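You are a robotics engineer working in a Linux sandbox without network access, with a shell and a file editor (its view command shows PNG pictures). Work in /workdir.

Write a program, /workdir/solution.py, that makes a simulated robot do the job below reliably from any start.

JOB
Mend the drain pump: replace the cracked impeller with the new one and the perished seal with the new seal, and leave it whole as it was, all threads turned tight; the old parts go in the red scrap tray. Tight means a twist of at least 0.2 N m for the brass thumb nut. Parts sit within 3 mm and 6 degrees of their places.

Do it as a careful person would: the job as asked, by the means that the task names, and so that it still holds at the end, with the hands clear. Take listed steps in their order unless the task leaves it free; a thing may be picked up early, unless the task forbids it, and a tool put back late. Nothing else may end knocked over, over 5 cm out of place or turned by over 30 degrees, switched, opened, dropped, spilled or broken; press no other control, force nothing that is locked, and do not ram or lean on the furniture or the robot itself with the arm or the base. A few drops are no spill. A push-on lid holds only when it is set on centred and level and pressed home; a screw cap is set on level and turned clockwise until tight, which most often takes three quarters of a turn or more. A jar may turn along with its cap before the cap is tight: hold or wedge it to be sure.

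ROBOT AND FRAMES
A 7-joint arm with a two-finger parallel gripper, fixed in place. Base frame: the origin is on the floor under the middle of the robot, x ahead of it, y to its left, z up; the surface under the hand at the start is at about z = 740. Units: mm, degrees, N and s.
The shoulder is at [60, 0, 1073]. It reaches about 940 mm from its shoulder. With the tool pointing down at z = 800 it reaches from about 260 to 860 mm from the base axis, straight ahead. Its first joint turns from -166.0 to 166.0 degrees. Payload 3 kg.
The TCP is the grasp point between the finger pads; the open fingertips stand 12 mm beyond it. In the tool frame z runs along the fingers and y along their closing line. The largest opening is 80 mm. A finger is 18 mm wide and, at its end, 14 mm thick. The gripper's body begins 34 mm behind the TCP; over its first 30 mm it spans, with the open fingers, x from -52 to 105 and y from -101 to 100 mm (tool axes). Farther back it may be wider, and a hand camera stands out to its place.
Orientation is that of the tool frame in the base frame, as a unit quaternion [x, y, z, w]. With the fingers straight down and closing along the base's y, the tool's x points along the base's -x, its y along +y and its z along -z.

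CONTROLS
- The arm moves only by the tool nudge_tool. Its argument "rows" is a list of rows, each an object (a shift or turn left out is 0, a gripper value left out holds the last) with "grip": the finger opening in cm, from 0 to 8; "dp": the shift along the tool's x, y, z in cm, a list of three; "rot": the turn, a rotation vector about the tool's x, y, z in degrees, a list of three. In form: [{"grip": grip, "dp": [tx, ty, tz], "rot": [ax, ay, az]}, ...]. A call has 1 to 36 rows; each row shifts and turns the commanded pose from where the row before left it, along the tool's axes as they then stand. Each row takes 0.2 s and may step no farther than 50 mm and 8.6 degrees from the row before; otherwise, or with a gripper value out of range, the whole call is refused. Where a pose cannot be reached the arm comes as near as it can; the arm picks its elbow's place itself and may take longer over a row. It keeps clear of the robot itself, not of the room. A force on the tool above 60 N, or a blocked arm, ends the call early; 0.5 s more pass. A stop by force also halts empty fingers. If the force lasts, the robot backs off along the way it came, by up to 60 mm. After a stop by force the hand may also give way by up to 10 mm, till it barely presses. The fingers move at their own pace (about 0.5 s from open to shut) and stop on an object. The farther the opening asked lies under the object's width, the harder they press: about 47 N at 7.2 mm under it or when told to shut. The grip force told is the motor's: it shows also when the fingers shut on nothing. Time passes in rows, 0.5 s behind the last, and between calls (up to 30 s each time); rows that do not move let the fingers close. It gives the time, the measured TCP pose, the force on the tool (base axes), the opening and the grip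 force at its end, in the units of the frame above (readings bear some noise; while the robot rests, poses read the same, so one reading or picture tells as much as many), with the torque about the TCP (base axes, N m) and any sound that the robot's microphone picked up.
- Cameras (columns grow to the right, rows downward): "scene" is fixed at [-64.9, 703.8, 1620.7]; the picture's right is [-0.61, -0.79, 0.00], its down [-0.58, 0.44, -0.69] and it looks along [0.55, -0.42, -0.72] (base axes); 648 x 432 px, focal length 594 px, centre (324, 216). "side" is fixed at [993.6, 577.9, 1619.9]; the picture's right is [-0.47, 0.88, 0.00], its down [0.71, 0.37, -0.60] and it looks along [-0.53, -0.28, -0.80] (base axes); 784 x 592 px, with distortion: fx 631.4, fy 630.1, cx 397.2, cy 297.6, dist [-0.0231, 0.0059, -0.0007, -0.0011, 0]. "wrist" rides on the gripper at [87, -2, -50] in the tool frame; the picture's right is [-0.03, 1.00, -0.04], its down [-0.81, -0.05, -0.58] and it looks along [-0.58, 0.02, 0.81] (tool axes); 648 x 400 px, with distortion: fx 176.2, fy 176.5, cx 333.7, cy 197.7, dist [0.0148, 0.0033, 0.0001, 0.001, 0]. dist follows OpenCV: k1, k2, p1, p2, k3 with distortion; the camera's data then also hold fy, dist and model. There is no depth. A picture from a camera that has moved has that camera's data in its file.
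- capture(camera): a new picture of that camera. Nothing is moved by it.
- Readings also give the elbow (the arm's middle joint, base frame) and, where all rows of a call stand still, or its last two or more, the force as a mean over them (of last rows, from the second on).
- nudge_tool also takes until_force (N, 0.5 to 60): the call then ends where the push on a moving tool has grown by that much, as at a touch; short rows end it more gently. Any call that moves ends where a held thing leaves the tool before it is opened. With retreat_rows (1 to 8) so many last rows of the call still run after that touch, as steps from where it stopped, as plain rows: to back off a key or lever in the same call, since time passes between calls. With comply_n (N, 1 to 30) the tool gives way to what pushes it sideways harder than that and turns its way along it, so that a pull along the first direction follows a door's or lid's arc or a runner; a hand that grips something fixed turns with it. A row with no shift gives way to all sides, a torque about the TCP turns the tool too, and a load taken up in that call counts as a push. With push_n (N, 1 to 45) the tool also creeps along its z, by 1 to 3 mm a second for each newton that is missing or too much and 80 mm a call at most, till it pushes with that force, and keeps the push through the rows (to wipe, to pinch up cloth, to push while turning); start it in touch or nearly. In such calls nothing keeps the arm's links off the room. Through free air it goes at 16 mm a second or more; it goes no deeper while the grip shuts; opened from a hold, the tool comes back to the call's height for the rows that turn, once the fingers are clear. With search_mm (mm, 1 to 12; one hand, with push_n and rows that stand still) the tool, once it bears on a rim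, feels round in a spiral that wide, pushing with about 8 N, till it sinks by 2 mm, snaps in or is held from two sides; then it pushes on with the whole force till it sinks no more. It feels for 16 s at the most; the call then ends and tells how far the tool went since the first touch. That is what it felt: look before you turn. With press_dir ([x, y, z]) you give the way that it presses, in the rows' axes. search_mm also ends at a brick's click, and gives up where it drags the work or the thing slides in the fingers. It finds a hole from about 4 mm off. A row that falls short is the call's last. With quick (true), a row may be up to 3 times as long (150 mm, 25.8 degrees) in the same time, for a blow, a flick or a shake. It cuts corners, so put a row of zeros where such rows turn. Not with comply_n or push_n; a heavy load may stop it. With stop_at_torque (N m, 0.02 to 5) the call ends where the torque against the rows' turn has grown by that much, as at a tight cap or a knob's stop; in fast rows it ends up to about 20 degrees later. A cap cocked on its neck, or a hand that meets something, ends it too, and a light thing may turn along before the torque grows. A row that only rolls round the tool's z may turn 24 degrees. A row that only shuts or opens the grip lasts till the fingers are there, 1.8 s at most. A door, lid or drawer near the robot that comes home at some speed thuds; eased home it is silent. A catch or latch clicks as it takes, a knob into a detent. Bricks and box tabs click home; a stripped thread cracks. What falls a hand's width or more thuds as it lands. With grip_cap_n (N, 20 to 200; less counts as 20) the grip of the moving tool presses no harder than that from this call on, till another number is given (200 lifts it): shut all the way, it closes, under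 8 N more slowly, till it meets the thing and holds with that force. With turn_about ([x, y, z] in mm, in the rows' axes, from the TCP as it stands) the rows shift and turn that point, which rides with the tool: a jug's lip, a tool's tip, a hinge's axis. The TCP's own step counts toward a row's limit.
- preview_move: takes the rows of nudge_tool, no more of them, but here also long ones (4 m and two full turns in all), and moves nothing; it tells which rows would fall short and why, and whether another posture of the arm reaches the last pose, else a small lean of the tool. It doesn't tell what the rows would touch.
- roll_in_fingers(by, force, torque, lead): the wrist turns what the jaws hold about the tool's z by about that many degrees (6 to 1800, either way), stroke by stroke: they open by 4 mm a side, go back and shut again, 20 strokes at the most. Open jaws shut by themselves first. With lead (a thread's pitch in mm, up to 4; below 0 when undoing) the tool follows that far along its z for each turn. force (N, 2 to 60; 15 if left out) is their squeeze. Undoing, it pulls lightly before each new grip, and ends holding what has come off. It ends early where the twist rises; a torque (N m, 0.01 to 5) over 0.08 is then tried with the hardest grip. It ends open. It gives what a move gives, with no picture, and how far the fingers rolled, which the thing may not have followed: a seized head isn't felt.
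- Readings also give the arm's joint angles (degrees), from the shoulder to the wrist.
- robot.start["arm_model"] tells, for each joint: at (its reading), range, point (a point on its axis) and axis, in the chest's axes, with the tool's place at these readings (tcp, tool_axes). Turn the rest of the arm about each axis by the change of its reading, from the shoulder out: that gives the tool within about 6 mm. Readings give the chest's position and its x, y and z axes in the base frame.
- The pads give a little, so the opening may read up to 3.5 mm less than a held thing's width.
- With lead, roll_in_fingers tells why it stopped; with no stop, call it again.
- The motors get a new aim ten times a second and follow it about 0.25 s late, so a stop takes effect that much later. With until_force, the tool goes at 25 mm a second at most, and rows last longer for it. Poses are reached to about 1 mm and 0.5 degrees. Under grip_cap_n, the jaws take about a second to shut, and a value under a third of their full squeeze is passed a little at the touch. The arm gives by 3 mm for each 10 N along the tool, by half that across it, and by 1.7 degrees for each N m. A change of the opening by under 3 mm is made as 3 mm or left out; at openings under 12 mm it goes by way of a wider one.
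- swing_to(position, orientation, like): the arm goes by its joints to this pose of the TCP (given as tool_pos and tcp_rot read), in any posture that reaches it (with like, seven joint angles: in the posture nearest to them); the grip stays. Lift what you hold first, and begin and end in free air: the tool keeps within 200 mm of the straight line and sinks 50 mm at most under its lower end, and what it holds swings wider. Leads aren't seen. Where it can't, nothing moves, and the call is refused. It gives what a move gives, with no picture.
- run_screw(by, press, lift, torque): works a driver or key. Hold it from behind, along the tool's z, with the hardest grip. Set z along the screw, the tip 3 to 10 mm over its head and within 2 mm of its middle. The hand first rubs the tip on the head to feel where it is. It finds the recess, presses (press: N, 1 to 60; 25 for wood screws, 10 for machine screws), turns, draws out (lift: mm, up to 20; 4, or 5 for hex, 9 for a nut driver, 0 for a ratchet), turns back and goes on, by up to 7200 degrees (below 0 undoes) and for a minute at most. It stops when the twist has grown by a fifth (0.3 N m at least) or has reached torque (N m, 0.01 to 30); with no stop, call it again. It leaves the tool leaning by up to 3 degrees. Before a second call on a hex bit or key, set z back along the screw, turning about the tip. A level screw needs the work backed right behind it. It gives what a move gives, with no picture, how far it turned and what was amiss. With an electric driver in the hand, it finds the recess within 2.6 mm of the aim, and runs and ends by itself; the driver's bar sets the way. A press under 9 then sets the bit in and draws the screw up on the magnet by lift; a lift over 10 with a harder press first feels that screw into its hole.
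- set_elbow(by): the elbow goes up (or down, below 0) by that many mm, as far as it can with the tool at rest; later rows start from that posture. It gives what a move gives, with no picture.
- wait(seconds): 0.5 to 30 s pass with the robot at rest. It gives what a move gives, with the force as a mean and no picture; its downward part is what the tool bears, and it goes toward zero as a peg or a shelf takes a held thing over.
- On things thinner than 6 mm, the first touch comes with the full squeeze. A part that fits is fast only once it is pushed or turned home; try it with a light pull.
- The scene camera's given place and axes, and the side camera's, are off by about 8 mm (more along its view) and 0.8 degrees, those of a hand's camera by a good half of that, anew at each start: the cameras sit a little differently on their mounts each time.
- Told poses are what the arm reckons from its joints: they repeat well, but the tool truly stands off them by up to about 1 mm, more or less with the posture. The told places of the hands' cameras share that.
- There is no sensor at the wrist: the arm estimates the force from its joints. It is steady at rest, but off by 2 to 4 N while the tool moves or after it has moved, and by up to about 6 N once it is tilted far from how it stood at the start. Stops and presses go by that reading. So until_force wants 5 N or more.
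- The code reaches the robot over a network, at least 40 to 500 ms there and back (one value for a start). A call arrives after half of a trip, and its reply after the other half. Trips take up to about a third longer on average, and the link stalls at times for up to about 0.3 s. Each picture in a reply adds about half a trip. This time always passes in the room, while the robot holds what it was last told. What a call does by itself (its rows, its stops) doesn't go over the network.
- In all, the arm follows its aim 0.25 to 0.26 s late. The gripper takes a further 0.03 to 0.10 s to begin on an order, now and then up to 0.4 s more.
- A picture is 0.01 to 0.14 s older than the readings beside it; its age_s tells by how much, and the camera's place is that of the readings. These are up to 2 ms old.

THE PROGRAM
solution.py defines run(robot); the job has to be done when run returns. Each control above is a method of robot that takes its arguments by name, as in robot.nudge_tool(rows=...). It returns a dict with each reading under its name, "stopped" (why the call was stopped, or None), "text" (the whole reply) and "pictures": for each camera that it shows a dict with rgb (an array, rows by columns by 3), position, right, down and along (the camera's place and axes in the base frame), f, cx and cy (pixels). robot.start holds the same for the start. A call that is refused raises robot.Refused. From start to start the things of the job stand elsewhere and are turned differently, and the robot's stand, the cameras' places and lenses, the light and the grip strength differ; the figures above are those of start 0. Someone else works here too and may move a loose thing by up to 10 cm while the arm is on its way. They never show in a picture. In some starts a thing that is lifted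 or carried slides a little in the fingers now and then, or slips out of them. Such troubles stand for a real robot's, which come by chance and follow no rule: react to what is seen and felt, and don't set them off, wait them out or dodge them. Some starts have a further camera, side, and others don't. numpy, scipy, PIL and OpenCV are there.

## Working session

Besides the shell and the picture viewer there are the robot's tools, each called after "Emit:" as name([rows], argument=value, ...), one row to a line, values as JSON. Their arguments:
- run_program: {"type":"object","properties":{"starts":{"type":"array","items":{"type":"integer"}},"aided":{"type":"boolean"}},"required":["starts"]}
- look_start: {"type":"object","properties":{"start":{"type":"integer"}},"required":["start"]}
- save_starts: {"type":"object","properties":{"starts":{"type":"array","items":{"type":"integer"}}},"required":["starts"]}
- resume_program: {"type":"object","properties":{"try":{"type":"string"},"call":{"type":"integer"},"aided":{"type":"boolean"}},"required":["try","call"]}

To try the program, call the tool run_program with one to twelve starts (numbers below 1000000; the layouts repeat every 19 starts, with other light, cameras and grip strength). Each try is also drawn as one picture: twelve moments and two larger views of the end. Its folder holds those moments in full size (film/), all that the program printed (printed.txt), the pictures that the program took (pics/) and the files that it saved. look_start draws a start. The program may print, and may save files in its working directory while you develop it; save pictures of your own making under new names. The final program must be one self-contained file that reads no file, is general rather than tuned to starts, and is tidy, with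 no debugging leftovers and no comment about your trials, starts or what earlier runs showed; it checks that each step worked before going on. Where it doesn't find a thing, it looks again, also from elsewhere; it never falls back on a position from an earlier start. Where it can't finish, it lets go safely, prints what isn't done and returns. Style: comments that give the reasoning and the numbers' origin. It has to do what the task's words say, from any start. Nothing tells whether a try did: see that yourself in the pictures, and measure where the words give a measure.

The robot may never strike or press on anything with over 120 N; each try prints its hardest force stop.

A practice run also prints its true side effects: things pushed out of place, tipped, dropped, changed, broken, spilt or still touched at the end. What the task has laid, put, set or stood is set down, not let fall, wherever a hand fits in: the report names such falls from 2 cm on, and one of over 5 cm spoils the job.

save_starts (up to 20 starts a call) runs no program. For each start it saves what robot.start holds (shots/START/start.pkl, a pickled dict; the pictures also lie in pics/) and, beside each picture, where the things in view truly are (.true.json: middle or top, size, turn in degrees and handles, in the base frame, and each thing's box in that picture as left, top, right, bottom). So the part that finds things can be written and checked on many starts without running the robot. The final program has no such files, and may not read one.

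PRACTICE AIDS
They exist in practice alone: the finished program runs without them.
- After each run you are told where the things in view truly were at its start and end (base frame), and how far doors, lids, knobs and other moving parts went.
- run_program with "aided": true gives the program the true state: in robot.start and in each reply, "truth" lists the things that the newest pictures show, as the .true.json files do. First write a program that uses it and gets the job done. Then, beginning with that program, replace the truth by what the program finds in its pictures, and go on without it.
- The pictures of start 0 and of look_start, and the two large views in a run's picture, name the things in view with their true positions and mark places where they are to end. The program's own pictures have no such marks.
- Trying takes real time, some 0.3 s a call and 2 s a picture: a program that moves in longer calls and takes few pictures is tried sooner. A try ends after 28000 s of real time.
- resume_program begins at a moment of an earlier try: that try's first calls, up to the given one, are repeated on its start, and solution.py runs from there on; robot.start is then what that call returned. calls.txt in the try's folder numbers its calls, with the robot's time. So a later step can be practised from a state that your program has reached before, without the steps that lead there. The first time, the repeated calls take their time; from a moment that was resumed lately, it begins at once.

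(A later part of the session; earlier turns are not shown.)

```bash
cd /workdir && cat src/00_head.py src/10_arm.py src/20_view.py
```

```text
"""Mend the drain pump: new impeller and seal in, the old ones into the scrap tray.

Lengths are in mm, angles in degrees, places in the base frame unless said otherwise.
"""
from collections import namedtuple

import cv2
import numpy as np
from scipy import ndimage
from scipy.spatial.transform import Rotation

UP = np.array([0.0, 0.0, 1.0])
SHOULDER = np.array([60.0, 0.0])
TABLE_GUESS = 740.0     # the task's figure; the pump's foot gives the true height
TIP = 12.0              # the fingertips stand this far beyond the TCP


def turn(vector):
    """The rotation matrix of a rotation vector."""
    return Rotation.from_rotvec(vector, degrees=True).as_matrix()


def turn_vector(matrix):
    return Rotation.from_matrix(matrix).as_rotvec(degrees=True)


def heading(angle):
    """The level unit vector at that angle from x."""
    return np.array([np.cos(np.radians(angle)), np.sin(np.radians(angle)), 0.0])


def angle_of(vector):
    return np.degrees(np.arctan2(vector[1], vector[0]))


def bearing(place):
    """The direction of a place as seen from the shoulder."""
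    return angle_of(np.asarray(place)[:2] - SHOULDER)


def wrap(angle, period=360.0):
    return (angle + period / 2) % period - period / 2


def at(place, z):
    return np.array([place[0], place[1], z], float)


def apart(a, b):
    """The level distance of two places."""
    return np.hypot(a[0] - b[0], a[1] - b[1])


class Failed(Exception):
    """A step can't be done."""


class Lost(Failed):
    """The part is no longer in the fingers."""


# ---------------------------------------------------------------------------------------------
# The arm
# ---------------------------------------------------------------------------------------------

def tool_axes(place, yaw, lean=0.0):
    """Fingers down, the hand camera looking towards `yaw`, the jaws closing across that.

    The fingers lean away from the robot by `lean`, or by as much more as it takes to reach the place.
    By the arm's model the wrist lies 207 mm up the tool and 88 mm nearer the robot, and gets
    719 mm from the shoulder (at z = 1073) with the elbow quite straight.
    """
    while lean < 40:
        cos, sin, _ = heading(lean)
        if np.hypot(apart(place, SHOULDER) - 207 * sin - 88 * cos, place[2] + 207 * cos - 88 * sin - 1073) < 712:
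            break
        lean += 0.5
    return turn(lean * heading(bearing(place) - 90)) @ turn(yaw * UP) @ np.diag([-1.0, 1.0, -1.0])


class Arm:
    """Moves the tool to poses in the base frame.

    Rows count from the commanded pose, which the robot doesn't tell. It is kept here as `aim`,
    and a Kalman filter mends it from the readings, since every stop leaves it a little unsure.
    """

    NOISE = np.diag([0.45 ** 2] * 3 + [0.17 ** 2] * 3)      # how far readings stray from the aim
    AFTER_STOP = np.diag([1.5 ** 2] * 3 + [1.0 ** 2] * 3)

    def __init__(self, robot):
        self.robot = robot
        self.read(robot.start if "tool_pos" in robot.start else robot.wait(seconds=0.5))
        self.take_aim()

    def read(self, reply):
        self.reply = reply
        self.tcp = np.array(reply["tool_pos"], float)
        self.axes = Rotation.from_quat(reply["tcp_rot"]).as_matrix()
        self.opening = reply["width"]

    def take_aim(self):
        self.aim, self.aim_axes, self.unsure = self.tcp, self.axes, self.AFTER_STOP
        self.last_aim = self.aim

    def mend_aim(self):
        lever = np.eye(6)
        lever[:3, 3:] = np.cross(np.radians(self.aim - self.last_aim), np.eye(3))
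        unsure = lever @ self.unsure @ lever.T + 0.02 * self.NOISE
        gain = unsure @ np.linalg.inv(unsure + self.NOISE)
        change = gain @ np.r_[self.tcp - self.aim, turn_vector(self.axes @ self.aim_axes.T)]
        self.aim, self.aim_axes = self.aim + change[:3], turn(change[3:]) @ self.aim_axes
        self.last_aim, self.unsure = self.aim, unsure - gain @ unsure

    @property
    def lean(self):
        lean = np.degrees(np.arcsin(self.aim_axes[:, 2] @ heading(bearing(self.aim))))
        return lean if lean > 1 else 0.0

    @property
    def yaw(self):
        """The yaw, counted on through the last joint's range, whose middle lies 45 degrees left of the bearing."""
        upright = turn(-self.lean * heading(bearing(self.aim) - 90)) @ self.aim_axes
        middle = bearing(self.aim) + 45
        return middle + wrap(angle_of(-upright[:, 0]) - middle)

    def row(self, place, rotation):
        """One row, rounded as the robot rounds it, so that the aim stays true."""
        shift, rotation = np.round((place - self.aim) @ self.aim_axes / 10, 2), np.round(rotation, 1)
        self.aim, self.aim_axes = self.aim + self.aim_axes @ shift * 10, self.aim_axes @ turn(rotation)
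        return {"dp": shift.tolist(), "rot": rotation.tolist()}

    def rows_to(self, place, axes=None, step=40.0):
        start = self.aim
        rotation = np.zeros(3) if axes is None else turn_vector(self.aim_axes.T @ axes)
        if abs(rotation[2]) > 8.4 and np.hypot(*rotation[:2]) < 0.6:
            return self.rows_rolling(rotation[2], place - start, step)
        count = int(max(np.ceil(np.linalg.norm(place - start) / step), np.ceil(np.linalg.norm(rotation) / 8.4), 1))
        return [self.row(start + (place - start) * (i + 1) / count, rotation / count) for i in range(count)]

    def rows_rolling(self, angle, shift=0 * UP, step=40.0):
        """Rows that roll the tool clockwise as seen from above; these may turn 24 degrees each."""
        start, count = self.aim, int(max(np.ceil(abs(angle) / 24), np.ceil(np.linalg.norm(shift) / step), 1))
        turned = np.round(np.linspace(0, angle, count + 1), 1)
        return [self.row(start + shift * (i + 1) / count, (turned[i + 1] - turned[i]) * UP) for i in range(count)]

    def rows_to_height(self, z, step=40.0):
        return self.rows_to(at(self.aim, z), step=step)

    def send(self, rows, free=True, **options):
        """Runs the rows and tells why they stopped, if they did. `free`: the tool touches nothing at their end."""
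        for first in range(0, len(rows), 36):
            self.read(self.robot.nudge_tool(rows=rows[first:first + 36], **options))
            stop = self.reply["stopped"]
            if stop and "row's line" in stop:       # a touch; all guarded moves here are upright
                self.aim = at(self.aim, self.tcp[2])
                self.unsure = self.unsure + np.diag([0, 0, 1.0, 0, 0, 0])
            elif stop:
                self.take_aim()
            if stop:
                return stop
        if free:
            self.mend_aim()
        return None

    def jaws(self, opening):
        self.send([jaw_row(opening), {}], free=False)


def jaw_row(opening):
    return {"grip": round(float(np.clip(opening, 0, 80)) / 10, 2)}


# ---------------------------------------------------------------------------------------------
# Pictures
# ---------------------------------------------------------------------------------------------

def sample(image, pixels):
    """An image's values at an (n, m, 2) array of pixels; zero outside it."""
    pixels = np.asarray(pixels, np.float32)
    return cv2.remap(image, pixels[..., 0], pixels[..., 1], cv2.INTER_LINEAR)


def blur(image, sigma):
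    return cv2.GaussianBlur(np.asarray(image, np.float32), (0, 0), sigma)


class View:
    """A picture of the hand camera, with the tool's pose and opening at that time.

    `mount` is the shift and turn (tool axes) by which the camera truly sits off its told place.
    All views share that array, so a better estimate of it also mends the earlier views.
    """

    def __init__(self, picture, tcp, axes, opening, mount):
        self.tcp, self.axes, self.opening, self.mount = tcp, axes, opening, mount
        self.place = np.array(picture["position"], float)
        self.frame = np.array([picture[key] for key in ("right", "down", "along")], float)
        self.focal = np.array([picture["f"], picture.get("fy", picture["f"])], float)
        self.centre = np.array([picture["cx"], picture["cy"]], float) - 0.5     # pixels' middles
        self.lens = np.array(picture.get("dist", np.zeros(5)), float)
        # Logarithms make an edge count alike in light and shade; the offset tames grain in the dark.
        red, green, blue = np.log(blur(picture["rgb"], 0.8) + 14.0).transpose(2, 0, 1)
        self.tones = np.dstack([(red + green + blue) / 3, blur(red - green, 0.7),
                                blur(blue - (red + green) / 2, 0.7)])           # light, redness, blueness
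        self.slope_x = cv2.Scharr(self.tones, -1, 1, 0) / 32
        self.slope_y = cv2.Scharr(self.tones, -1, 0, 1) / 32
        self.slope = np.sqrt((self.slope_x ** 2 + self.slope_y ** 2).sum(2))
        self.grain = float(np.median(self.slope))
        self.clear = self.clear_of_hand()

    def pose(self, mount=None):
        mount = self.mount if mount is None else mount
        return self.place + self.axes @ mount[:3], self.frame @ turn(self.axes @ mount[3:]).T

    def project(self, points, mount=None):
        """The pixels of points; those far outside the field of view land off the picture."""
        eye, frame = self.pose(mount)
        local = (points - eye) @ frame.T
        depth = np.maximum(local[..., 2], 1e-3)
        x, y = local[..., 0] / depth, local[..., 1] / depth
        r2 = np.minimum(x * x + y * y, 6.0)
        k1, k2, p1, p2, k3 = self.lens
        radial = 1 + r2 * (k1 + r2 * (k2 + r2 * k3))
        pixels = np.stack([x * radial + 2 * p1 * x * y + p2 * (r2 + 2 * x * x),
                           y * radial + 2 * p2 * x * y + p1 * (r2 + 2 * y * y)], -1) * self.focal + self.centre
        folded = 1 + r2 * (3 * k1 + r2 * (5 * k2 + r2 * 7 * k3)) < 0.2         # the lens formula turns back
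        pixels[(r2 >= 6.0) | folded] = -1e3
        return pixels

    def clear_of_hand(self):
        """1 where the picture shows the room, 0 on the fingers, the gripper's body and the border."""
        clear = np.zeros(self.slope.shape, np.float32)
        clear[3:-3, 3:-3] = 1
        half = self.opening / 2
        solids = [[(x, y, -32) for x in (-45, -20, 10) for y in np.linspace(-100, 100, 21)]]
        for side in (-1, 1):
            pad = [(10, -1, 13), (10, 15, 13), (10, -1, -9), (10, 20, -9)]
            link = [(10, 6, -5), (10, 20, -5), (14, 12, -36), (14, 58, -36)]
            solids += [[(s * x, side * (half + y), z) for x, y, z in part for s in (-1, 1)] for part in (pad, link)]
        for solid in solids:
            pixels = self.project(self.tcp + np.array(solid, float) @ self.axes.T)
            pixels = pixels[pixels[:, 0] > -1e3].astype(np.int32)
            if len(pixels) > 2:
                cv2.fillConvexPoly(clear, cv2.convexHull(pixels), 0)
        # Until the mount is known the fingers may show 8 mm off, at 100 mm from the camera.
        margin = int(self.focal[0] * (0.01 if self.mount.any() else 0.08))
        return cv2.erode(clear, cv2.getStructuringElement(cv2.MORPH_ELLIPSE, (2 * margin + 1,) * 2),
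                         borderType=cv2.BORDER_REPLICATE)

    def edge_strength(self, pixels, normals):
        """From 0 to 1: how clearly an edge runs through each pixel (n, m, 2) square to its normal (n, 2)."""
        sx, sy = sample(self.slope_x, pixels), sample(self.slope_y, pixels)
        nx, ny = normals[:, 0, None, None], normals[:, 1, None, None]
        across = np.linalg.norm(sx * nx + sy * ny, axis=-1)
        along = np.linalg.norm(sy * nx - sx * ny, axis=-1)
        step = np.maximum(across - 0.7 * along, 0)
        return step / (step + 0.02 + 2 * self.grain)


class Plan:
    """A level grid of square cells round some places."""

    def __init__(self, places, margin, step):
        places = np.array([place[:2] for place in places])
        self.corner, self.step = places.min(0) - margin, step
        x, y = (np.arange(low, high, step) for low, high in zip(self.corner, places.max(0) + margin + step))
        self.x, self.y = np.meshgrid(x, y)
        self.shape = self.x.shape

    def points(self, z):
        return np.dstack([self.x, self.y, np.full(self.shape, z)])

    def read(self, layer, places):
        """A layer's values in the cells nearest to the places."""
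        cells = np.round((np.asarray(places)[..., :2] - self.corner) / self.step).astype(int)
        return layer[np.clip(cells[..., 1], 0, self.shape[0] - 1), np.clip(cells[..., 0], 0, self.shape[1] - 1)]

    def distance(self, place):
        return np.hypot(self.x - place[0], self.y - place[1])
```

```bash
cd /workdir && cat src/30_fit.py src/35_parts.py src/50_map.py
```

```text
# ---------------------------------------------------------------------------------------------
# Shapes, and fitting them to the edges in pictures
# ---------------------------------------------------------------------------------------------
# A pose is (x, y, z, yaw, tilt about x, tilt about y, size) of a shape's foot.

YAW, SIZE = 3, 6


def pose_of(place, yaw=0.0, size=1.0):
    return np.array([*place, yaw, 0.0, 0.0, size], float)


def axes_of(pose):
    return turn([pose[4], pose[5], 0.0]) @ turn(pose[YAW] * UP)


def placed(points, pose):
    return pose[:3] + pose[SIZE] * np.asarray(points, float) @ axes_of(pose).T


def local(points, pose):
    return (points - pose[:3]) @ axes_of(pose) / pose[SIZE]


class Shape:
    """A thing made of upright drums (x, y, radius, foot, top) and blocks (x, y, half x, half y, foot, top).

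    Rims (x, y, radius, z) are further circles on it, such as bores, and ribs (from, to) further
    straight edges. Screens are blocks that hide what is behind them but give no edges themselves.
    The shape looks the same after a turn by `period`; 0 stands for a round one.
    """

    def __init__(self, drums=(), blocks=(), rims=(), screens=(), ribs=(), period=180):
        self.drums, self.blocks, self.rims, self.screens = list(drums), list(blocks), list(rims), list(screens)
        self.ribs, self.period = list(ribs), period

    def __add__(self, other):
        return Shape(self.drums + other.drums, self.blocks + other.blocks, self.rims + other.rims,
                     self.screens + other.screens)

    def shifted(self, x, z):
        return Shape([np.add(drum, (x, 0, 0, z, z)) for drum in self.drums],
                     [np.add(block, (x, 0, 0, 0, z, z)) for block in self.blocks],
                     [np.add(rim, (x, 0, 0, z)) for rim in self.rims])

    def edges(self, eye):
        """Points on all edges and on the drums' outlines from that eye, and the edges' directions."""
        points, ways, inward = [], [], []

        def circle(x, y, radius, z, into=0):
            angles = np.linspace(0, 2 * np.pi, 12 + int(1.5 * radius), endpoint=False)
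            spokes = np.stack([np.cos(angles), np.sin(angles), 0 * angles], 1)
            points.append((x, y, z) + radius * spokes)
            ways.append(np.cross(UP, spokes))
            inward.extend([into] * len(angles))

        def line(a, b, into=0):
            length = np.linalg.norm(b - a)
            count = int(min(length / 2.5, 48))
            points.append(a + (b - a) * ((np.arange(count) + 0.5) / max(count, 1))[:, None])
            ways.append(np.tile((b - a) / length, (count, 1)))
            inward.extend([into] * count)

        for rim in self.rims:
            circle(*rim)
        for rib in self.ribs:
            line(*rib)
        for x, y, radius, foot, top in self.drums:
            circle(x, y, radius, foot, 1)
            circle(x, y, radius, top, -1)
            spread = np.degrees(np.arccos(min(1.0, radius / max(apart(eye, (x, y)), 1e-6))))
            for side in (-1, 1):
                flank = at((x, y), 0) + radius * heading(angle_of(eye[:2] - (x, y)) + side * spread)
                line(flank + foot * UP, flank + top * UP)
        for x, y, hx, hy, foot, top in self.blocks:
            corners = [(x - hx, y - hy), (x + hx, y - hy), (x + hx, y + hy), (x - hx, y + hy)]
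            for i in range(4):
                line(at(corners[i - 1], foot), at(corners[i], foot), 1)
                line(at(corners[i - 1], top), at(corners[i], top), -1)
        points, ways = np.vstack(points), np.vstack(ways)
        # Where two solids run into each other flush, there is no edge.
        probes = points + 0.3 * np.outer(inward, UP)
        real = ~self.hides(probes, probes + 0.01)
        return points[real], ways[real]

    def hides(self, points, eye):
        """Whether the way from each point to the eye leads through the shape."""
        way = eye - points + 1e-9
        skin = 0.15                     # so that an edge isn't hidden by its own solid

        def slab(axis, low, high):
            ends = (np.array([[low + skin], [high - skin]]) - points[:, axis]) / way[:, axis]
            return ends.min(0), ends.max(0)

        def crossed(*spans):
            enter, leave = np.max([s[0] for s in spans], 0), np.min([s[1] for s in spans], 0)
            return (enter < leave) & (leave > 0) & (enter < 1)

        hidden = np.zeros(len(points), bool)
        for x, y, radius, foot, top in self.drums:
            off = points[:, :2] - (x, y)
            a, b = (way[:, :2] ** 2).sum(1), (off * way[:, :2]).sum(1)
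            root = np.sqrt(np.maximum(b * b - a * ((off ** 2).sum(1) - (radius - skin) ** 2), 0))
            hidden |= crossed(((-b - root) / a, (-b + root) / a), slab(2, foot, top))
        for x, y, hx, hy, foot, top in self.blocks + self.screens:
            hidden |= crossed(slab(0, x - hx, x + hx), slab(1, y - hy, y + hy), slab(2, foot, top))
        return hidden

    def outline(self, view, pose):
        """The edge points that the view shows (shape's frame), their pixels and their normals there."""
        eye = local(view.pose()[0], pose)
        points, ways = self.edges(eye)
        pixels = view.project(placed(points, pose))
        run = view.project(placed(points + 0.1 * ways, pose)) - pixels
        normals = run[:, ::-1] * (1, -1) / (np.linalg.norm(run, axis=1, keepdims=True) + 1e-12)
        seen = ~self.hides(points, eye) & (sample(view.clear, pixels[:, None])[:, 0] > 0.99)
        return points[seen], pixels[seen], normals[seen]

    def strength(self, view, pixels, normals):
        return view.edge_strength(pixels, normals)

    def line_width(self, pixels):
        """How many pixels wide the lines of this outline show."""
        return 2.0

    def likeness(self, views, pose):
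        """From 0 to about 0.7: how much better the outline lies on edges than it would a little aside."""
        gains = []
        for view in views:
            _, pixels, normals = self.outline(view, pose)
            if len(pixels):
                steps = self.line_width(pixels) * np.array([-0.35, 0, 0.35, -3.5, -2.5, -1.5, 1.5, 2.5, 3.5])
                strength = self.strength(view, pixels[:, None] + steps[:, None] * normals[:, None], normals)
                gains += list(strength[:, :3].max(1) - strength[:, 3:].mean(1))
        return float(np.sum(gains) / max(len(gains), 30))

    def slide(self, view, pixels, normals, reach):
        """The shift of the whole outline, up to `reach` pixels, that lays it best on edges."""
        steps = np.arange(-reach, reach + 0.1, 1.0 if reach < 13 else 1.5)
        shifts = np.stack(np.meshgrid(steps, steps), -1).reshape(-1, 2)
        few = slice(None, None, 1 + len(pixels) // 250)
        return shifts[self.strength(view, pixels[few, None] + shifts, normals[few]).mean(0).argmax()]

    def match(self, view, pose, reach, slide):
        """For each outline point, the clearest near edge along its normal: (points, pixels, normals, weights)."""
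        points, pixels, normals = self.outline(view, pose)
        if len(points) < 12:
            return None
        if slide:
            pixels = pixels + self.slide(view, pixels, normals, slide)
        steps = np.arange(-1.5 * reach - 1, 1.5 * reach + 1.1, 0.25)
        strength = self.strength(view, pixels[:, None] + steps[:, None] * normals[:, None], normals)
        strength = ndimage.gaussian_filter1d(strength, 2.0, axis=1, mode="nearest")
        peaks = np.zeros_like(strength)
        middle = strength[:, 1:-1]
        peaks[:, 1:-1] = middle * ((middle >= strength[:, :-2]) & (middle > strength[:, 2:]))
        best = (peaks * np.exp(-0.5 * (steps / reach) ** 2)).argmax(1)
        return points, pixels + steps[best, None] * normals, normals, peaks[np.arange(len(best)), best]

    def fit(self, views, pose, doubt, slide=0, calibrate=False):
        """The pose that lays the shape on the views' edges.

        `doubt` tells how far each number of the given pose may be off (0: it is known).
        With `calibrate` the camera's mount is fitted along with it.
        """
        mount = views[0].mount
        # The task's figures for a hand camera: a good half of 8 mm and 0.8 degrees.
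        doubt = np.r_[doubt, np.array([4.0] * 3 + [0.45] * 3) * calibrate]
        prior, state, free = np.r_[pose, np.zeros(6)], np.r_[pose, mount], np.flatnonzero(doubt)
        for round_, reach in enumerate((3, 3, 3, 2, 2, 1.5, 1, 1)):
            matches = [(view, self.match(view, state[:7], reach, slide if round_ < 2 else 0)) for view in views]
            matches = [(view, *match) for view, match in matches if match]
            if not matches:
                break

            def misfit(s):
                return np.concatenate([((view.project(placed(points, s[:7]), s[7:]) - pixels) * normals).sum(1)
                                       for view, points, pixels, normals, _ in matches])

            clarity = np.concatenate([match[4] for match in matches])
            for step in range(3):
                error = misfit(state)
                slopes = np.stack([(misfit(state + 1e-3 * doubt * (np.arange(13) == i)) - error) / 1e-3
                                   for i in free], 1)
                spread = 0.4 * reach + (slide if round_ < 2 and step == 0 else 0)
                weights = clarity ** 2 / (1 + (error / spread) ** 2) * (np.abs(slopes).max(1) < 1e4)
                normal = slopes.T @ (slopes * weights[:, None]) + np.eye(len(free))
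                pull = slopes.T @ (weights * error) + (state - prior)[free] / doubt[free]
                state[free] -= np.linalg.solve(normal, pull) * doubt[free]
            mount[:] = state[7:]
        return state[:7]

    def evidence(self, view, pixels):
        """The edges in a plan of pixels as complex numbers: their clarity, at twice their normal's angle."""
        (du_y, dv_y), (du_x, dv_x) = (np.moveaxis(g, -1, 0)[..., None] for g in np.gradient(pixels, axis=(0, 1)))
        sx, sy = sample(view.slope_x, pixels), sample(view.slope_y, pixels)
        normals = sx * du_x + sy * dv_x + 1j * (sx * du_y + sy * dv_y)
        slope = sample(view.slope, pixels)
        clarity = slope ** 2 / (slope ** 2 + (0.015 + 2 * view.grain) ** 2)
        return clarity * (normals ** 2).sum(2) / ((np.abs(normals) ** 2).sum(2) + 1e-12)

    def expected(self, ways):
        """What `evidence` gives on clear edges that run these ways."""
        return -(ways[:, 0] + 1j * ways[:, 1]) ** 2

    def search(self, views, plan, z, size, count):
        """The likeliest poses of the shape, standing upright at that height anywhere on the plan.

        Each level of its upper edges is compared with the views as redrawn from above at that
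        level's height, where only what truly lies at that height agrees between them.
        """
        eye = np.array([1.0, 1.0, 1e4])
        points, ways = self.edges(eye)
        feet = [drum[3] for drum in self.drums] + [block[4] for block in self.blocks]
        tops = [drum[4] for drum in self.drums] + [block[5] for block in self.blocks]
        upper = (ways[:, 2] == 0) & ~self.hides(points, eye) & ~np.isin(points[:, 2], np.setdiff1d(feet, tops))
        points, ways = points[upper], ways[upper]
        levels = np.round(points[:, 2] / 5)
        fields = {}
        for level in np.unique(levels):
            total, seen = 0, 0
            for view in views:
                pixels = view.project(plan.points(z + size * points[levels == level, 2].mean())).astype(np.float32)
                clear = sample(view.clear, pixels)
                total, seen = total + clear * self.evidence(view, pixels), seen + clear
            field = total / (seen + 0.5)
            fields[level] = np.pad(blur(field.real, 0.8) + 1j * blur(field.imag, 0.8), int(130 / plan.step))
        (rows, columns), pad = plan.shape, int(130 / plan.step)
        yaw_step = np.degrees(1.5 * plan.step / np.hypot(points[:, 0], points[:, 1]).mean())
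        best, best_yaw = np.full(plan.shape, -np.inf), np.zeros(plan.shape)
        for yaw in np.arange(0, self.period or 1, yaw_step):
            cells = pad + np.round(placed(points, pose_of((0, 0, 0), yaw, size)) / plan.step).astype(int)
            score = np.zeros(plan.shape, np.float32)
            wanted = self.expected(ways @ turn(yaw * UP).T).conj().astype(np.complex64)
            for (x, y, _), level, weight in zip(cells, levels, wanted):
                score += (fields[level][y:y + rows, x:x + columns] * weight).real
            best_yaw[score > best] = yaw
            best = np.maximum(best, score)
        peaks = np.argwhere((best == ndimage.maximum_filter(best, int(24 / plan.step))) & (best > 0))
        peaks = sorted(map(tuple, peaks), key=lambda cell: -best[cell])[:count]
        return [pose_of(plan.points(z)[cell], best_yaw[cell], size) for cell in peaks]


class Ring(Shape):
    """A ring of square section, told by its four rims. Only its outlines count."""

    def hides(self, points, eye):
        rims = np.array(self.rims)
        outer = np.hypot(points[:, 0], points[:, 1]) > rims[:, 2].mean()
        upper = points[:, 2] > rims[:, 3].mean()
        near = (points[:, :2] * (eye - points)[:, :2]).sum(1) > 0
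        return (outer == upper) == near


class BlueRing(Shape):
    """A blue ring, told by its middle line: from afar its edges run into each other."""

    def ridge(self, view, width):
        """From 0 to 1: how much bluer each pixel is than what lies beside a band of that width."""
        cold = view.tones[..., 2] - view.tones[..., 1]
        # Levelling both the blue and the rest keeps shading and backgrounds from pulling the ridge aside.
        bluest = ndimage.maximum_filter(blur(cold, 1.0), 5 + 4 * int(width))
        blue = np.clip((cold - bluest + 0.45) / 0.3, 0, 1) * np.clip((bluest + 0.35) / 0.3, 0, 1)
        return np.maximum(blur(blue, 0.5 * width) - 0.7 * blur(blue, 1.5 * width + 1), 0)

    def line_width(self, pixels):
        return max(0.09 * np.ptp(pixels, axis=0).max(), 2.0)    # the wall is 9 % of the diameter

    def strength(self, view, pixels, normals):
        return sample(self.ridge(view, self.line_width(pixels[:, pixels.shape[1] // 2])), pixels)

    def evidence(self, view, pixels):
        return sample(self.ridge(view, 3.0), pixels) - 0.3 + 0j   # 0.3 is what a wide blue face gives

    def expected(self, ways):
        return np.ones(len(ways), complex)


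# The pump's make, measured from pictures, at size 1. All its parts scale together.
STUD = 55.0             # from the pump's axis to either stud
SHOULDER_TOP = 80.0     # the seal lies here, round a low lip; heights are above the pump's foot
COVER_SEAT = 87.0
NUT_SEAT = 93.0
STUD_TOP = 110.0
SPOUT_TOP = 127.0
IMPELLER_SEAT = 70.3
SHAFT_TOP = 88.0
SEAL_HEIGHT = 7.0
THREAD = 7.0            # a nut rises by this much, 1 mm a turn, before it is free

NUT = Shape(drums=[(0, 0, 13.6, 5, 16.8)], rims=[(0, 0, 3.1, 16.8)], period=0)
COVER = Shape(drums=[(0, 0, 33, 0.6, 5.8), (0, 0, 15.8, 5.8, 40), (0, 0, 16.3, 34.6, 37.8)],
              blocks=[(0, 0, 68, 12, 0.6, 5.8)],
              rims=[(0, 0, 11.5, 40), (-STUD, 0, 3.6, 5.8), (STUD, 0, 3.6, 5.8)])
POST = Shape(drums=[(0, 0, 6.7, SHOULDER_TOP, COVER_SEAT), (0, 0, 2.9, COVER_SEAT, 109.2)])
BODY = Shape(drums=[(0, 0, 32, 69.5, SHOULDER_TOP)], screens=[(0, 0, 35, 30, 12, 48)],
             blocks=[(0, 0, 90, 65, 2, 12), (0, 0, 65, 10.1, 70.3, SHOULDER_TOP)])
BODY = BODY + POST.shifted(-STUD, 0) + POST.shifted(STUD, 0)
PUMP = BODY + COVER.shifted(0, COVER_SEAT) + NUT.shifted(-STUD, NUT_SEAT) + NUT.shifted(STUD, NUT_SEAT)
IMPELLER = Shape(drums=[(0, 0, 7.05, 1.5, 32.5)], rims=[(0, 0, 21, 0.6)], period=60,
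                 ribs=[(at(8 * heading(vane), z), at(21 * heading(vane), z))
                       for vane in range(0, 360, 60) for z in (1.4, 9.2)])
SEAL = Ring(rims=[(0, 0, radius, z) for radius in (24.6, 28.9) for z in (1.6, 7.0)], period=0)
BLUE_SEAL = BlueRing(rims=[(0, 0, 26.7, 4.3)], period=0)


class Part:
    """A part of the pump: how it looks, how it is held, and where it lay when last seen."""

    def __init__(self, name, shape, size, radius, height, width, depth, seat, stud=0.0):
        self.name, self.shape, self.seat, self.stud = name, shape, seat, stud
        self.radius, self.height, self.width = radius * size, height * size, width * size
        self.grip = self.height - depth + TIP       # the TCP over its foot, the tips `depth` under its top
        self.soft = shape in (SEAL, BLUE_SEAL)
        # A seal stays round, and in the fingers, when squeezed by 3 mm; rigid parts get the full grip.
        self.shut = self.width - 3.2 if self.soft else 0.0
        self.open = self.width + (9 if self.soft else 14)
        self.pose = None        # None while it is on the pump or in the hand
        self.in_hand = None     # its foot in tool axes, and its yaw less the tool's


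# ---------------------------------------------------------------------------------------------
# The table: where it is bare, and how tall the things on it are
# ---------------------------------------------------------------------------------------------

TALL = 300.0            # a big bottle
TRAY_RIM, TRAY_FLOOR, BOARD_TOP, RAIL_TOP = 26.0, 4.0, 6.0, 12.0

Patch = namedtuple("Patch", "middle length width yaw filled")


def disc(radius):
    return cv2.getStructuringElement(cv2.MORPH_ELLIPSE, (2 * radius + 1,) * 2)


def circle_round(place, radii):
    return np.array([place + radius * heading(angle) for radius in radii for angle in range(0, 360, 10)])


def plan_tones(views, plan, z):
    """The tones of a level plane, as the median of the views that show each cell; zero where none does."""
    layers = []
    for view in views:
        pixels = view.project(plan.points(z))
        layers.append(np.ma.masked_array(sample(view.tones, pixels),
                                         np.dstack([sample(view.clear, pixels) < 0.99] * 3)))
    return np.ma.median(np.ma.stack(layers), 0).filled(0).astype(np.float32)


def table_pixels(view, seeds):
    """1 where the view shows bare table: smooth, of the table's hue, and joined to the seed points."""
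    pixels = view.project(seeds)[:, None]
    pixels = pixels[sample(view.clear, pixels)[:, 0] > 0.99]
    bare = np.zeros(view.clear.shape, np.uint8)
    if len(pixels) < 10:
        return bare
    hue = blur(view.tones, 1.5)[..., 1:]
    # Shadows have soft borders and things have sharp ones, so only the slope's fine part counts.
    sharp = np.sqrt(sum(((blur(slope, 1.0) - blur(slope, 4.0)) ** 2).sum(2) for slope in (view.slope_x, view.slope_y)))
    smooth = (sharp < 0.005 + 2.4 * np.median(sample(sharp, pixels))) & (view.clear > 0)
    usual = np.median(sample(hue, pixels)[:, 0], 0)
    for _ in range(3):                  # the hue drifts with the light: follow it outwards
        like = smooth & (np.linalg.norm(hue - usual, axis=2) < 0.055)
        like = cv2.morphologyEx(cv2.medianBlur(like.astype(np.uint8), 3), cv2.MORPH_OPEN, disc(3))
        count, labels = cv2.connectedComponents(like)
        hits = np.bincount(labels[tuple(np.round(pixels[:, 0, ::-1]).astype(int).T)], minlength=count)
        bare = like * (hits[labels] >= 4).astype(np.uint8)
        weight = cv2.blur(bare.astype(np.float32), (201, 201))[..., None]
        usual = (cv2.blur(hue * bare[..., None], (201, 201)) + 1e-3 * usual) / (weight + 1e-3)
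    return cv2.dilate(bare, disc(2))    # give back what the edges' width took


def patches(plan, mask):
    """Each patch of a mask as the rectangle round it: (middle, length, width, yaw of its length, share filled)."""
    found = []
    for contour in cv2.findContours(mask.astype(np.uint8), cv2.RETR_EXTERNAL, cv2.CHAIN_APPROX_SIMPLE)[0]:
        middle, (a, b), angle = cv2.minAreaRect(contour)
        found.append(Patch(plan.corner + plan.step * np.array(middle), plan.step * max(a, b), plan.step * min(a, b),
                           angle + (90 if a < b else 0), cv2.contourArea(contour) / max(a * b, 1)))
    return found


def inside(patch, x, y, margin):
    cos, sin, _ = heading(patch.yaw)
    x, y = x - patch.middle[0], y - patch.middle[1]
    return (abs(x * cos + y * sin) < patch.length / 2 + margin) & (abs(y * cos - x * sin) < patch.width / 2 + margin)


def find_tray(views, plan, table, share=0.8):
    """The red rectangle of about 170 x 120 mm, or None. That share of its length, width and area must show."""
    tones = plan_tones(views, plan, table + TRAY_RIM - 6)
    # The tray's red is at least twice its green, tables and wood stay far below; orange has less blue.
    red = (tones[..., 1] > 0.58) & (tones[..., 2] > -0.45 - 0.8 * tones[..., 1])
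    red = cv2.morphologyEx(cv2.morphologyEx(red.astype(np.uint8), cv2.MORPH_CLOSE, disc(1)), cv2.MORPH_OPEN, disc(3))
    trays = [p for p in patches(plan, red)
             if 170 * share < p.length < 215 and 120 * share < p.width < 160 and p.filled > share]
    return max(trays, key=lambda p: p.filled * p.length * p.width, default=None)


def find_board(views, seal, table):
    """The wooden board of about 200 x 130 mm under the new seal, or None."""
    plan = Plan([seal], 220, 3)
    hue = blur(plan_tones(views, plan, table + BOARD_TOP), 1.0)[..., 1:]
    wood = np.linalg.norm(hue - np.median(plan.read(hue, circle_round(seal, (38, 44))), 0), axis=2) < 0.085
    wood = cv2.morphologyEx((wood | (plan.distance(seal) < 38)).astype(np.uint8), cv2.MORPH_OPEN, disc(2))
    boards = [p for p in patches(plan, wood) if 160 < p.length < 240 and 100 < p.width < 165 and inside(p, *seal[:2], 0)]
    return boards[0] if boards else None


class Bench:
    """A plan of the table. Pictures from above tell heights poorly, so whatever isn't known counts as tall."""

    # The hand's outline in tool axes: the fingers' carriage, and the camera on its bracket.
    HAND = np.array([(x, y, 0) for x in np.linspace(-52, 112, 13) for y in np.linspace(-101, 101, 17)
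                     if abs(y) < 52 or -40 < x < 35])

    def __init__(self, views, places, table, pump_shape, pump):
        self.plan, self.table = Plan(places, 340, 5), table
        seeds = np.vstack([circle_round(at(place, table), (140, 200)) for place in places])
        points = self.plan.points(table)
        bare, seen = 0, 0
        for view in views:
            pixels = view.project(points)
            hidden = pump_shape.hides(local(points.reshape(-1, 3), pump), local(view.pose()[0], pump))
            shown = (sample(view.clear, pixels) > 0.99) & ~ndimage.binary_dilation(hidden.reshape(self.plan.shape), iterations=2)
            bare, seen = bare + shown * (sample(table_pixels(view, seeds), pixels) > 0), seen + shown
        # A thing hides its foot from all views and the table behind it from some, and may fool one by its colour.
        self.bare = (bare > 0) & (bare > 0.3 * seen)
        wide = cv2.morphologyEx(self.bare.astype(np.uint8), cv2.MORPH_OPEN, disc(5))
        top = np.zeros(self.plan.shape, np.uint8)
        if wide.any():
            cv2.fillConvexPoly(top, cv2.convexHull(np.argwhere(wide)[:, ::-1]), 1)
        self.top = cv2.erode(top, disc(2)) > 0
        self.heights = np.where(self.top & ~self.bare, TALL, 0.0)

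    def name(self, cells, rim, height):
        """Gives a known thing's cells their height; `rim` are the cells that it may have hidden too."""
        self.heights[rim & (self.heights == TALL)] = 0
        self.heights[cells] = np.maximum(self.heights[cells], height)

    def drop_specks(self):
        """Slivers under 15 mm wide are shadows and seams, not things."""
        tall = self.heights == TALL
        self.heights[tall & ~ndimage.binary_opening(tall, np.ones((3, 3)))] = 0

    def room(self, height, parts=()):
        """For each cell, the distance to the nearest thing that stands higher than that over the table."""
        taken = self.heights > height
        for part in parts:
            if part.pose[2] + part.height - self.table > height:
                taken = taken | (self.plan.distance(part.pose) < part.radius)
        if not taken.any():
            return np.full(self.plan.shape, 1e3)
        return self.plan.step * (ndimage.distance_transform_edt(~taken) - ndimage.distance_transform_edt(taken))

    def clearances(self, place, yaws):
        """The gap beside the hand, whose body begins 34 mm over the TCP, at each of these yaws."""
        room = self.room(place[2] + 30 - self.table)
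        return np.array([self.plan.read(room, place + (self.HAND - 34 * UP) @ tool_axes(place, yaw).T).min()
                         for yaw in yaws])
```

```bash
cd /workdir && cat src/60_hand.py
```

```text
# ---------------------------------------------------------------------------------------------
# Finding, fetching and carrying
# ---------------------------------------------------------------------------------------------

HIGH = TALL + 50        # TCP heights over the table at which a held part clears everything,
LOW = 185.0             # and at which it clears the pump
TWIST = (-95, 193)      # yaws, from the bearing, that leave the last joint some 20 degrees to spare
# How far the numbers of a pose may be off, for a thing first found, and for one known to stand there.
FOUND = np.array([6, 6, 5, 8, 0, 0, 0.0])
STANDING = np.array([4, 4, 0, 4, 0, 0, 0.0])


class Worker:
    def __init__(self, robot):
        self.robot, self.arm = robot, Arm(robot)
        self.mount = np.zeros(6)
        self.table = TABLE_GUESS
        self.pump, self.pump_shape = None, PUMP
        self.bench = self.tray = self.board = self.held = None
        self.parts = []

    # --- moving

    def move(self, make_rows, free=True):
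        """Runs a move to its end. The robot also stops for a seal that merely sags, so it then looks and goes on."""
        for _ in range(4):
            stop = self.arm.send(make_rows(), free)
            if not stop:
                return
            if "left the tool" not in stop:
                break
            self.check_hold()
        raise Failed(f"the arm stopped: {stop}")

    def path(self, place, count):
        """Points on the way to a place, on an arc round the shoulder so as to stay within reach."""
        ends = [(apart(p, SHOULDER), bearing(p), p[2]) for p in (self.arm.aim, place)]
        return np.array([at(SHOULDER, z) + reach * heading(way) for reach, way, z in np.linspace(*ends, count + 1)])

    def glide(self, place, yaw=None, lean=0.0, step=40.0):
        arm = self.arm
        yaw = arm.yaw if yaw is None else yaw

        def rows():
            length = np.linalg.norm(np.diff(self.path(place, 10), axis=0), axis=1).max() * 10
            count = int(np.ceil(max(length / step, abs(yaw - arm.yaw) / 23.5, abs(lean - arm.lean) / 8, 1)))
            turns = np.linspace((arm.yaw, arm.lean), (yaw, lean), count + 1)
            return [row for point, angles in zip(self.path(place, count)[1:], turns[1:])
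                    for row in arm.rows_to(point, tool_axes(point, *angles), 48)]

        self.move(rows)

    def rise(self, by, step=40.0):
        self.glide(self.arm.aim + by * UP, step=step)

    def travel(self, place, yaw, lean=0.0):
        """Up, across and down. It stays low, where a part that slips falls least, unless something tall is near."""
        arm = self.arm
        near_tall = not self.bench or self.bench.plan.read(self.bench.room(LOW - 40), self.path(place, 60)).min() < 135
        z = max(self.table + (HIGH if near_tall else LOW), place[2], arm.aim[2])
        if z > arm.aim[2] + 2:
            self.rise(z - arm.aim[2])
        self.glide(at(place, z), yaw, lean)
        if z > place[2] + 0.5:
            self.glide(place, yaw, lean)

    def settle(self, place, axes):
        """The arm ends a move some 0.5 mm off and drops smaller shifts: go off and back until it reads right."""
        arm = self.arm
        self.move(lambda: arm.rows_to(place, axes))
        for allowed in (0.25, 0.25, 0.3, 0.3, 0.4, 0.5, 0.6):
            if apart(arm.tcp, place) <= allowed:
                return
            self.move(lambda: arm.rows_to(place + (1.5, 1.5, 0)) + arm.rows_to(place, axes) + [{}])

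    def feel_down(self, z, expected=None, force=6.0):
        """Lowers the tool to z and tells whether it touched on the way. A touch above `expected` is tried twice."""
        arm = self.arm
        for _ in range(5):
            before = arm.tcp[2]
            stop = arm.send(arm.rows_to_height(z, 2.5), free=False, until_force=force)
            if not stop:
                return False
            if "left the tool" in stop:
                self.check_hold()
            elif arm.tcp[2] < (z if expected is None else expected) + 1.5 or arm.tcp[2] > before - 1:
                break
        return True

    def best_yaw(self, place, along=None, spare=0):
        """The yaw, free or `along` a line, that leaves the hand most room; among good ones, the nearest."""
        first, last = bearing(place) + TWIST[0] + spare, bearing(place) + TWIST[1] - spare
        yaws = np.arange(first, last, 5) if along is None else np.arange(first + (along - first) % 180, last, 180)
        liked = (self.arm.yaw - bearing(self.arm.aim) + 20) / 2 + bearing(place)
        return yaws[np.argmax(np.minimum(self.bench.clearances(place, yaws), 50) - 0.03 * abs(yaws - liked))]

    # --- looking

    def look(self):
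        arm = self.arm
        return View(self.robot.capture(camera="wrist")["pictures"]["wrist"], arm.tcp, arm.axes, arm.opening, self.mount)

    def look_from_above(self, place):
        """A lean of 28 degrees points the camera nearly straight down, 70 mm short of the fingers."""
        way, reach = bearing(place), np.clip(apart(place, SHOULDER) + 90, 480, 830)
        self.travel(at(SHOULDER, self.table + HIGH) + reach * heading(way), way, 28)
        if self.arm.opening < 78:
            self.arm.jaws(80)
        return self.look()

    def on_pump(self, x, z):
        return placed((x, 0, z), self.pump)

    def lying(self, but=None):
        return [part for part in self.parts if part.pose is not None and part is not but]

    def find_pump(self, views):
        """The pump's likeliest pose in views from above, or None."""
        size = 0.97 if self.pump is None else self.pump[SIZE]
        doubt = (10, 10, 8, 5, 0, 0, 0.04) if self.pump is None else STANDING * 2
        poses = self.pump_shape.search(views, Plan([view.tcp for view in views], 330, 4), self.table, size, 4)
        poses = [self.pump_shape.fit(views, pose, doubt, slide=8) for pose in poses]
        scores = [self.pump_shape.likeness(views, pose) for pose in poses]
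        # The pump scores about 0.4; the board or the tray, taken for its base, about 0.2.
        return poses[np.argmax(scores)] if max(scores, default=0) > 0.27 else None

    def follow_pump(self):
        """Looks at the pump from close by, as it stands free and work on it shifts it a little."""
        for _ in range(3):
            view = self.look()
            pose = self.pump_shape.fit([view], self.pump, STANDING, slide=6)
            if self.pump_shape.likeness([view], pose) > 0.22:
                self.pump = pose
                return view
            back, yaw = local(self.arm.aim, self.pump), self.arm.yaw
            self.glide(at(self.arm.aim, self.table + HIGH))
            pose = self.find_pump([self.look()])
            if pose is not None:
                pose[YAW] = self.pump[YAW] + wrap(pose[YAW] - self.pump[YAW], 180)
                self.pump = pose
                self.travel(placed(back, pose), yaw)
        raise Failed("the pump can't be made out")

    def find_part(self, part, views, plan, heights):
        """The part's likeliest pose at one of these heights, or None."""
        best, best_score = None, 0.15 if part.shape is not BLUE_SEAL else 0.22
        for z in heights:
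            for pose in part.shape.search(views, plan, z, self.pump[SIZE], 6):
                pose = part.shape.fit(views, pose, FOUND, slide=2)
                if any(apart(pose, other.pose) < 15 for other in self.lying(part)):
                    continue
                score = part.shape.likeness(views, pose)
                if self.bench:          # labels, lids and floor tiles have round marks too
                    around = circle_round(pose[:3], [part.radius + 15])
                    score -= 0.15 * self.bench.plan.read((self.bench.heights == TALL) | ~self.bench.top, around).mean()
                if score > best_score and (z > self.table + 40 or apart(pose, self.pump) > 75):
                    best, best_score = pose, score
        return best

    def map_bench(self, views):
        places = [self.pump, self.tray.middle] + [part.pose for part in self.lying()]
        bench = self.bench = Bench(views, places, self.table, self.pump_shape, self.pump)
        x, y, size = bench.plan.x, bench.plan.y, self.pump[SIZE]
        base = Patch(self.pump[:2], 180 * size, 130 * size, self.pump[YAW], 1)
        for patch, height in ((self.tray, TRAY_RIM), (self.board, RAIL_TOP), (base, 12)):
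            if patch:
                bench.name(inside(patch, x, y, 3), inside(patch, x, y, 22), height)
        # Ears, nuts, coils and outlet all stay within 76 mm of the pump's axis.
        bench.name(bench.plan.distance(self.pump) < 76 * size, bench.plan.distance(self.pump) < 120, SPOUT_TOP * size)
        for part in self.lying():
            near = bench.plan.distance(part.pose) < part.radius + 18
            bench.name(near, near, 0)
        bench.drop_specks()

    def seek(self, part):
        """Looks for a part that isn't where it was, from above and then from more and more sides."""
        last, views = part.pose.copy(), []
        way = bearing(last)
        for side, spread in ((90, 90), (-90, 90), (0, 150), (180, 150), (90, 280), (-90, 280)):
            views.append(self.look_from_above(last[:3] + spread * heading(way + side)))
            if len(views) % 2 == 0:
                pose = self.find_part(part, views, Plan([last], 100 + 70 * len(views), 2), [self.table + 4])
                if pose is None and apart(last, self.pump) < 90:
                    pose = self.find_part(part, views, Plan([self.pump], 70, 2), [self.on_pump(0, part.seat + 4)[2]])
                if pose is not None:
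                    pose[YAW] = last[YAW] + wrap(pose[YAW] - last[YAW], part.shape.period or 360)
                    part.pose = pose
                    return
        raise Failed(f"the {part.name} can't be found")

    def spot(self, part):
        """Looks at a lying part from close by; tells whether it is there, and mends its pose."""
        view = self.look()
        pose = part.pose.copy()
        if pose[2] < self.table + 20 and not part.soft:     # what it stands on is known better than seen
            pose[2] = self.table + max([0] + [height for patch, height in ((self.board, BOARD_TOP), (self.tray, TRAY_FLOOR))
                                              if patch and inside(patch, *pose[:2], 0)])
            doubt = STANDING
        else:
            doubt = STANDING + (0, 0, 2, 0, 0, 0, 0)
        pose = part.shape.fit([view], pose, doubt, slide=8)
        if part.shape.likeness([view], pose) < 0.13:
            return False
        part.pose = pose
        return True

    # --- holding

    def take_hold(self, part, pose):
        """Shuts the fingers on the part standing at that pose; tells whether they met it."""
        arm = self.arm
        arm.jaws(part.shut)
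        if not part.soft and abs(arm.opening - part.width) > 4:
            return False
        foot = (pose[:3] - arm.tcp) @ arm.axes * (1, 0, 1)      # the jaws centre it along their own line
        self.held, part.pose, part.in_hand = part, None, (foot, pose[YAW] - arm.yaw)
        return True

    def held_pose(self):
        foot, yaw = self.held.in_hand
        pose = pose_of(self.arm.tcp + self.arm.axes @ foot, self.arm.yaw + yaw, self.pump[SIZE])
        pose[4:6] = self.arm.lean * heading(bearing(self.arm.tcp) - 90)[:2]
        return pose

    def see_held(self, view):
        """The held part's pose in that view, and how well it shows."""
        shape = self.held.shape
        pose = shape.fit([view], self.held_pose(), (2, 2, 3, 3, 3, 3, 0), slide=8)
        return pose, shape.likeness([view], pose)

    def check_hold(self):
        part = self.held
        # A seal is too soft for the jaws to feel.
        if part and (self.see_held(self.look())[1] < 0.14 if part.soft else self.arm.opening < part.width - 5):
            part.pose, self.held = pose_of(at(self.arm.tcp, self.table), self.held_pose()[YAW], self.pump[SIZE]), None
            raise Lost(f"the {part.name} slipped from the fingers")

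    def let_go(self):
        self.arm.jaws(self.held.open)
        self.held = None

    def grip_line(self, part):
        """The line that the camera must look along for a grip on the lying part, if any."""
        if part.shape is COVER:         # both ears in view
            return part.pose[YAW] + 90
        if part.soft and apart(part.pose, self.pump) < 40:      # fingers between the studs
            return self.pump[YAW]
        if part.soft and self.board and inside(self.board, *part.pose[:2], 0):      # fingers beside the rails
            return self.board.yaw
        return None

    def pick_up(self, part):
        arm = self.arm
        for _ in range(6):
            grip = part.pose[:3] + part.grip * UP
            yaw = self.best_yaw(grip, self.grip_line(part))
            self.travel(grip + 38 * UP, yaw)
            arm.jaws(max(part.open, 50))
            if not self.spot(part):
                self.seek(part)
                continue
            grip = part.pose[:3] + part.grip * UP
            arm.jaws(part.open)
            self.settle(at(grip, part.pose[2] + part.height + TIP + 5), tool_axes(grip, yaw))
            if self.feel_down(grip[2]):
                if arm.tcp[2] > grip[2] + 3:        # a finger has come down on it
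                    continue
                self.rise(1.2)
            if self.take_hold(part, part.pose):
                self.rise(25, step=6)
                self.check_hold()
                return
            arm.jaws(part.open)
        raise Failed(f"the {part.name} can't be picked up")

    def set_down(self, place, yaw):
        """Stands the held part on the surface at that place, by touch."""
        part, z = self.held, place[2] - self.held.in_hand[0][2]
        self.travel(at(place, z + 45), yaw)
        self.check_hold()
        self.glide(at(place, z + 16), yaw, self.lean_at(at(place, z - 8)), step=12)
        if not self.feel_down(z - 8, expected=z + 1):
            raise Failed(f"there is nothing to stand the {part.name} on")
        part.pose = pose_of(at(self.held_pose(), place[2]), self.held_pose()[YAW], self.pump[SIZE])
        self.let_go()
        self.rise(38, step=15)

    def lean_at(self, place):
        return np.degrees(np.arccos(-tool_axes(place, 0)[2, 2]))

    def bring(self, part, put):
        """Gets the part in hand and puts it away with `put`; after a slip it finds it and begins again."""
        for _ in range(5):
            try:
                if self.held is not part:
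                    self.pick_up(part)
                return put()
            except Lost:
                self.seek(part)
        raise Failed(f"the {part.name} keeps slipping")

    def park(self):
        """Stands the held part on bare table near the pump, with room for the hand and the forearm."""
        bench, plan, part = self.bench, self.bench.plan, self.held
        bare = np.minimum(plan.step * ndimage.distance_transform_edt(bench.bare & bench.top), bench.room(1, self.lying()))
        reach, tall = plan.distance(SHOULDER), bench.room(LOW - 40)
        under_forearm = SHOULDER + (plan.points(0)[..., :2] - SHOULDER) * (1 - 230 / np.maximum(reach, 230))[..., None]

        def short(room, wanted):
            return np.maximum(wanted - room, 0)

        cost = (plan.distance(self.pump) + 20 * short(bare, part.radius + 45) + 20 * short(bench.room(45), 135)
                + 5 * short(tall, 200) + 2 * short(plan.read(tall, under_forearm), 130)
                + 20 * short(reach, 380) + 20 * short(760, reach))
        place = plan.points(self.table)[np.unravel_index(cost.argmin(), cost.shape)]
        self.set_down(place, self.best_yaw(place + part.grip * UP))
```

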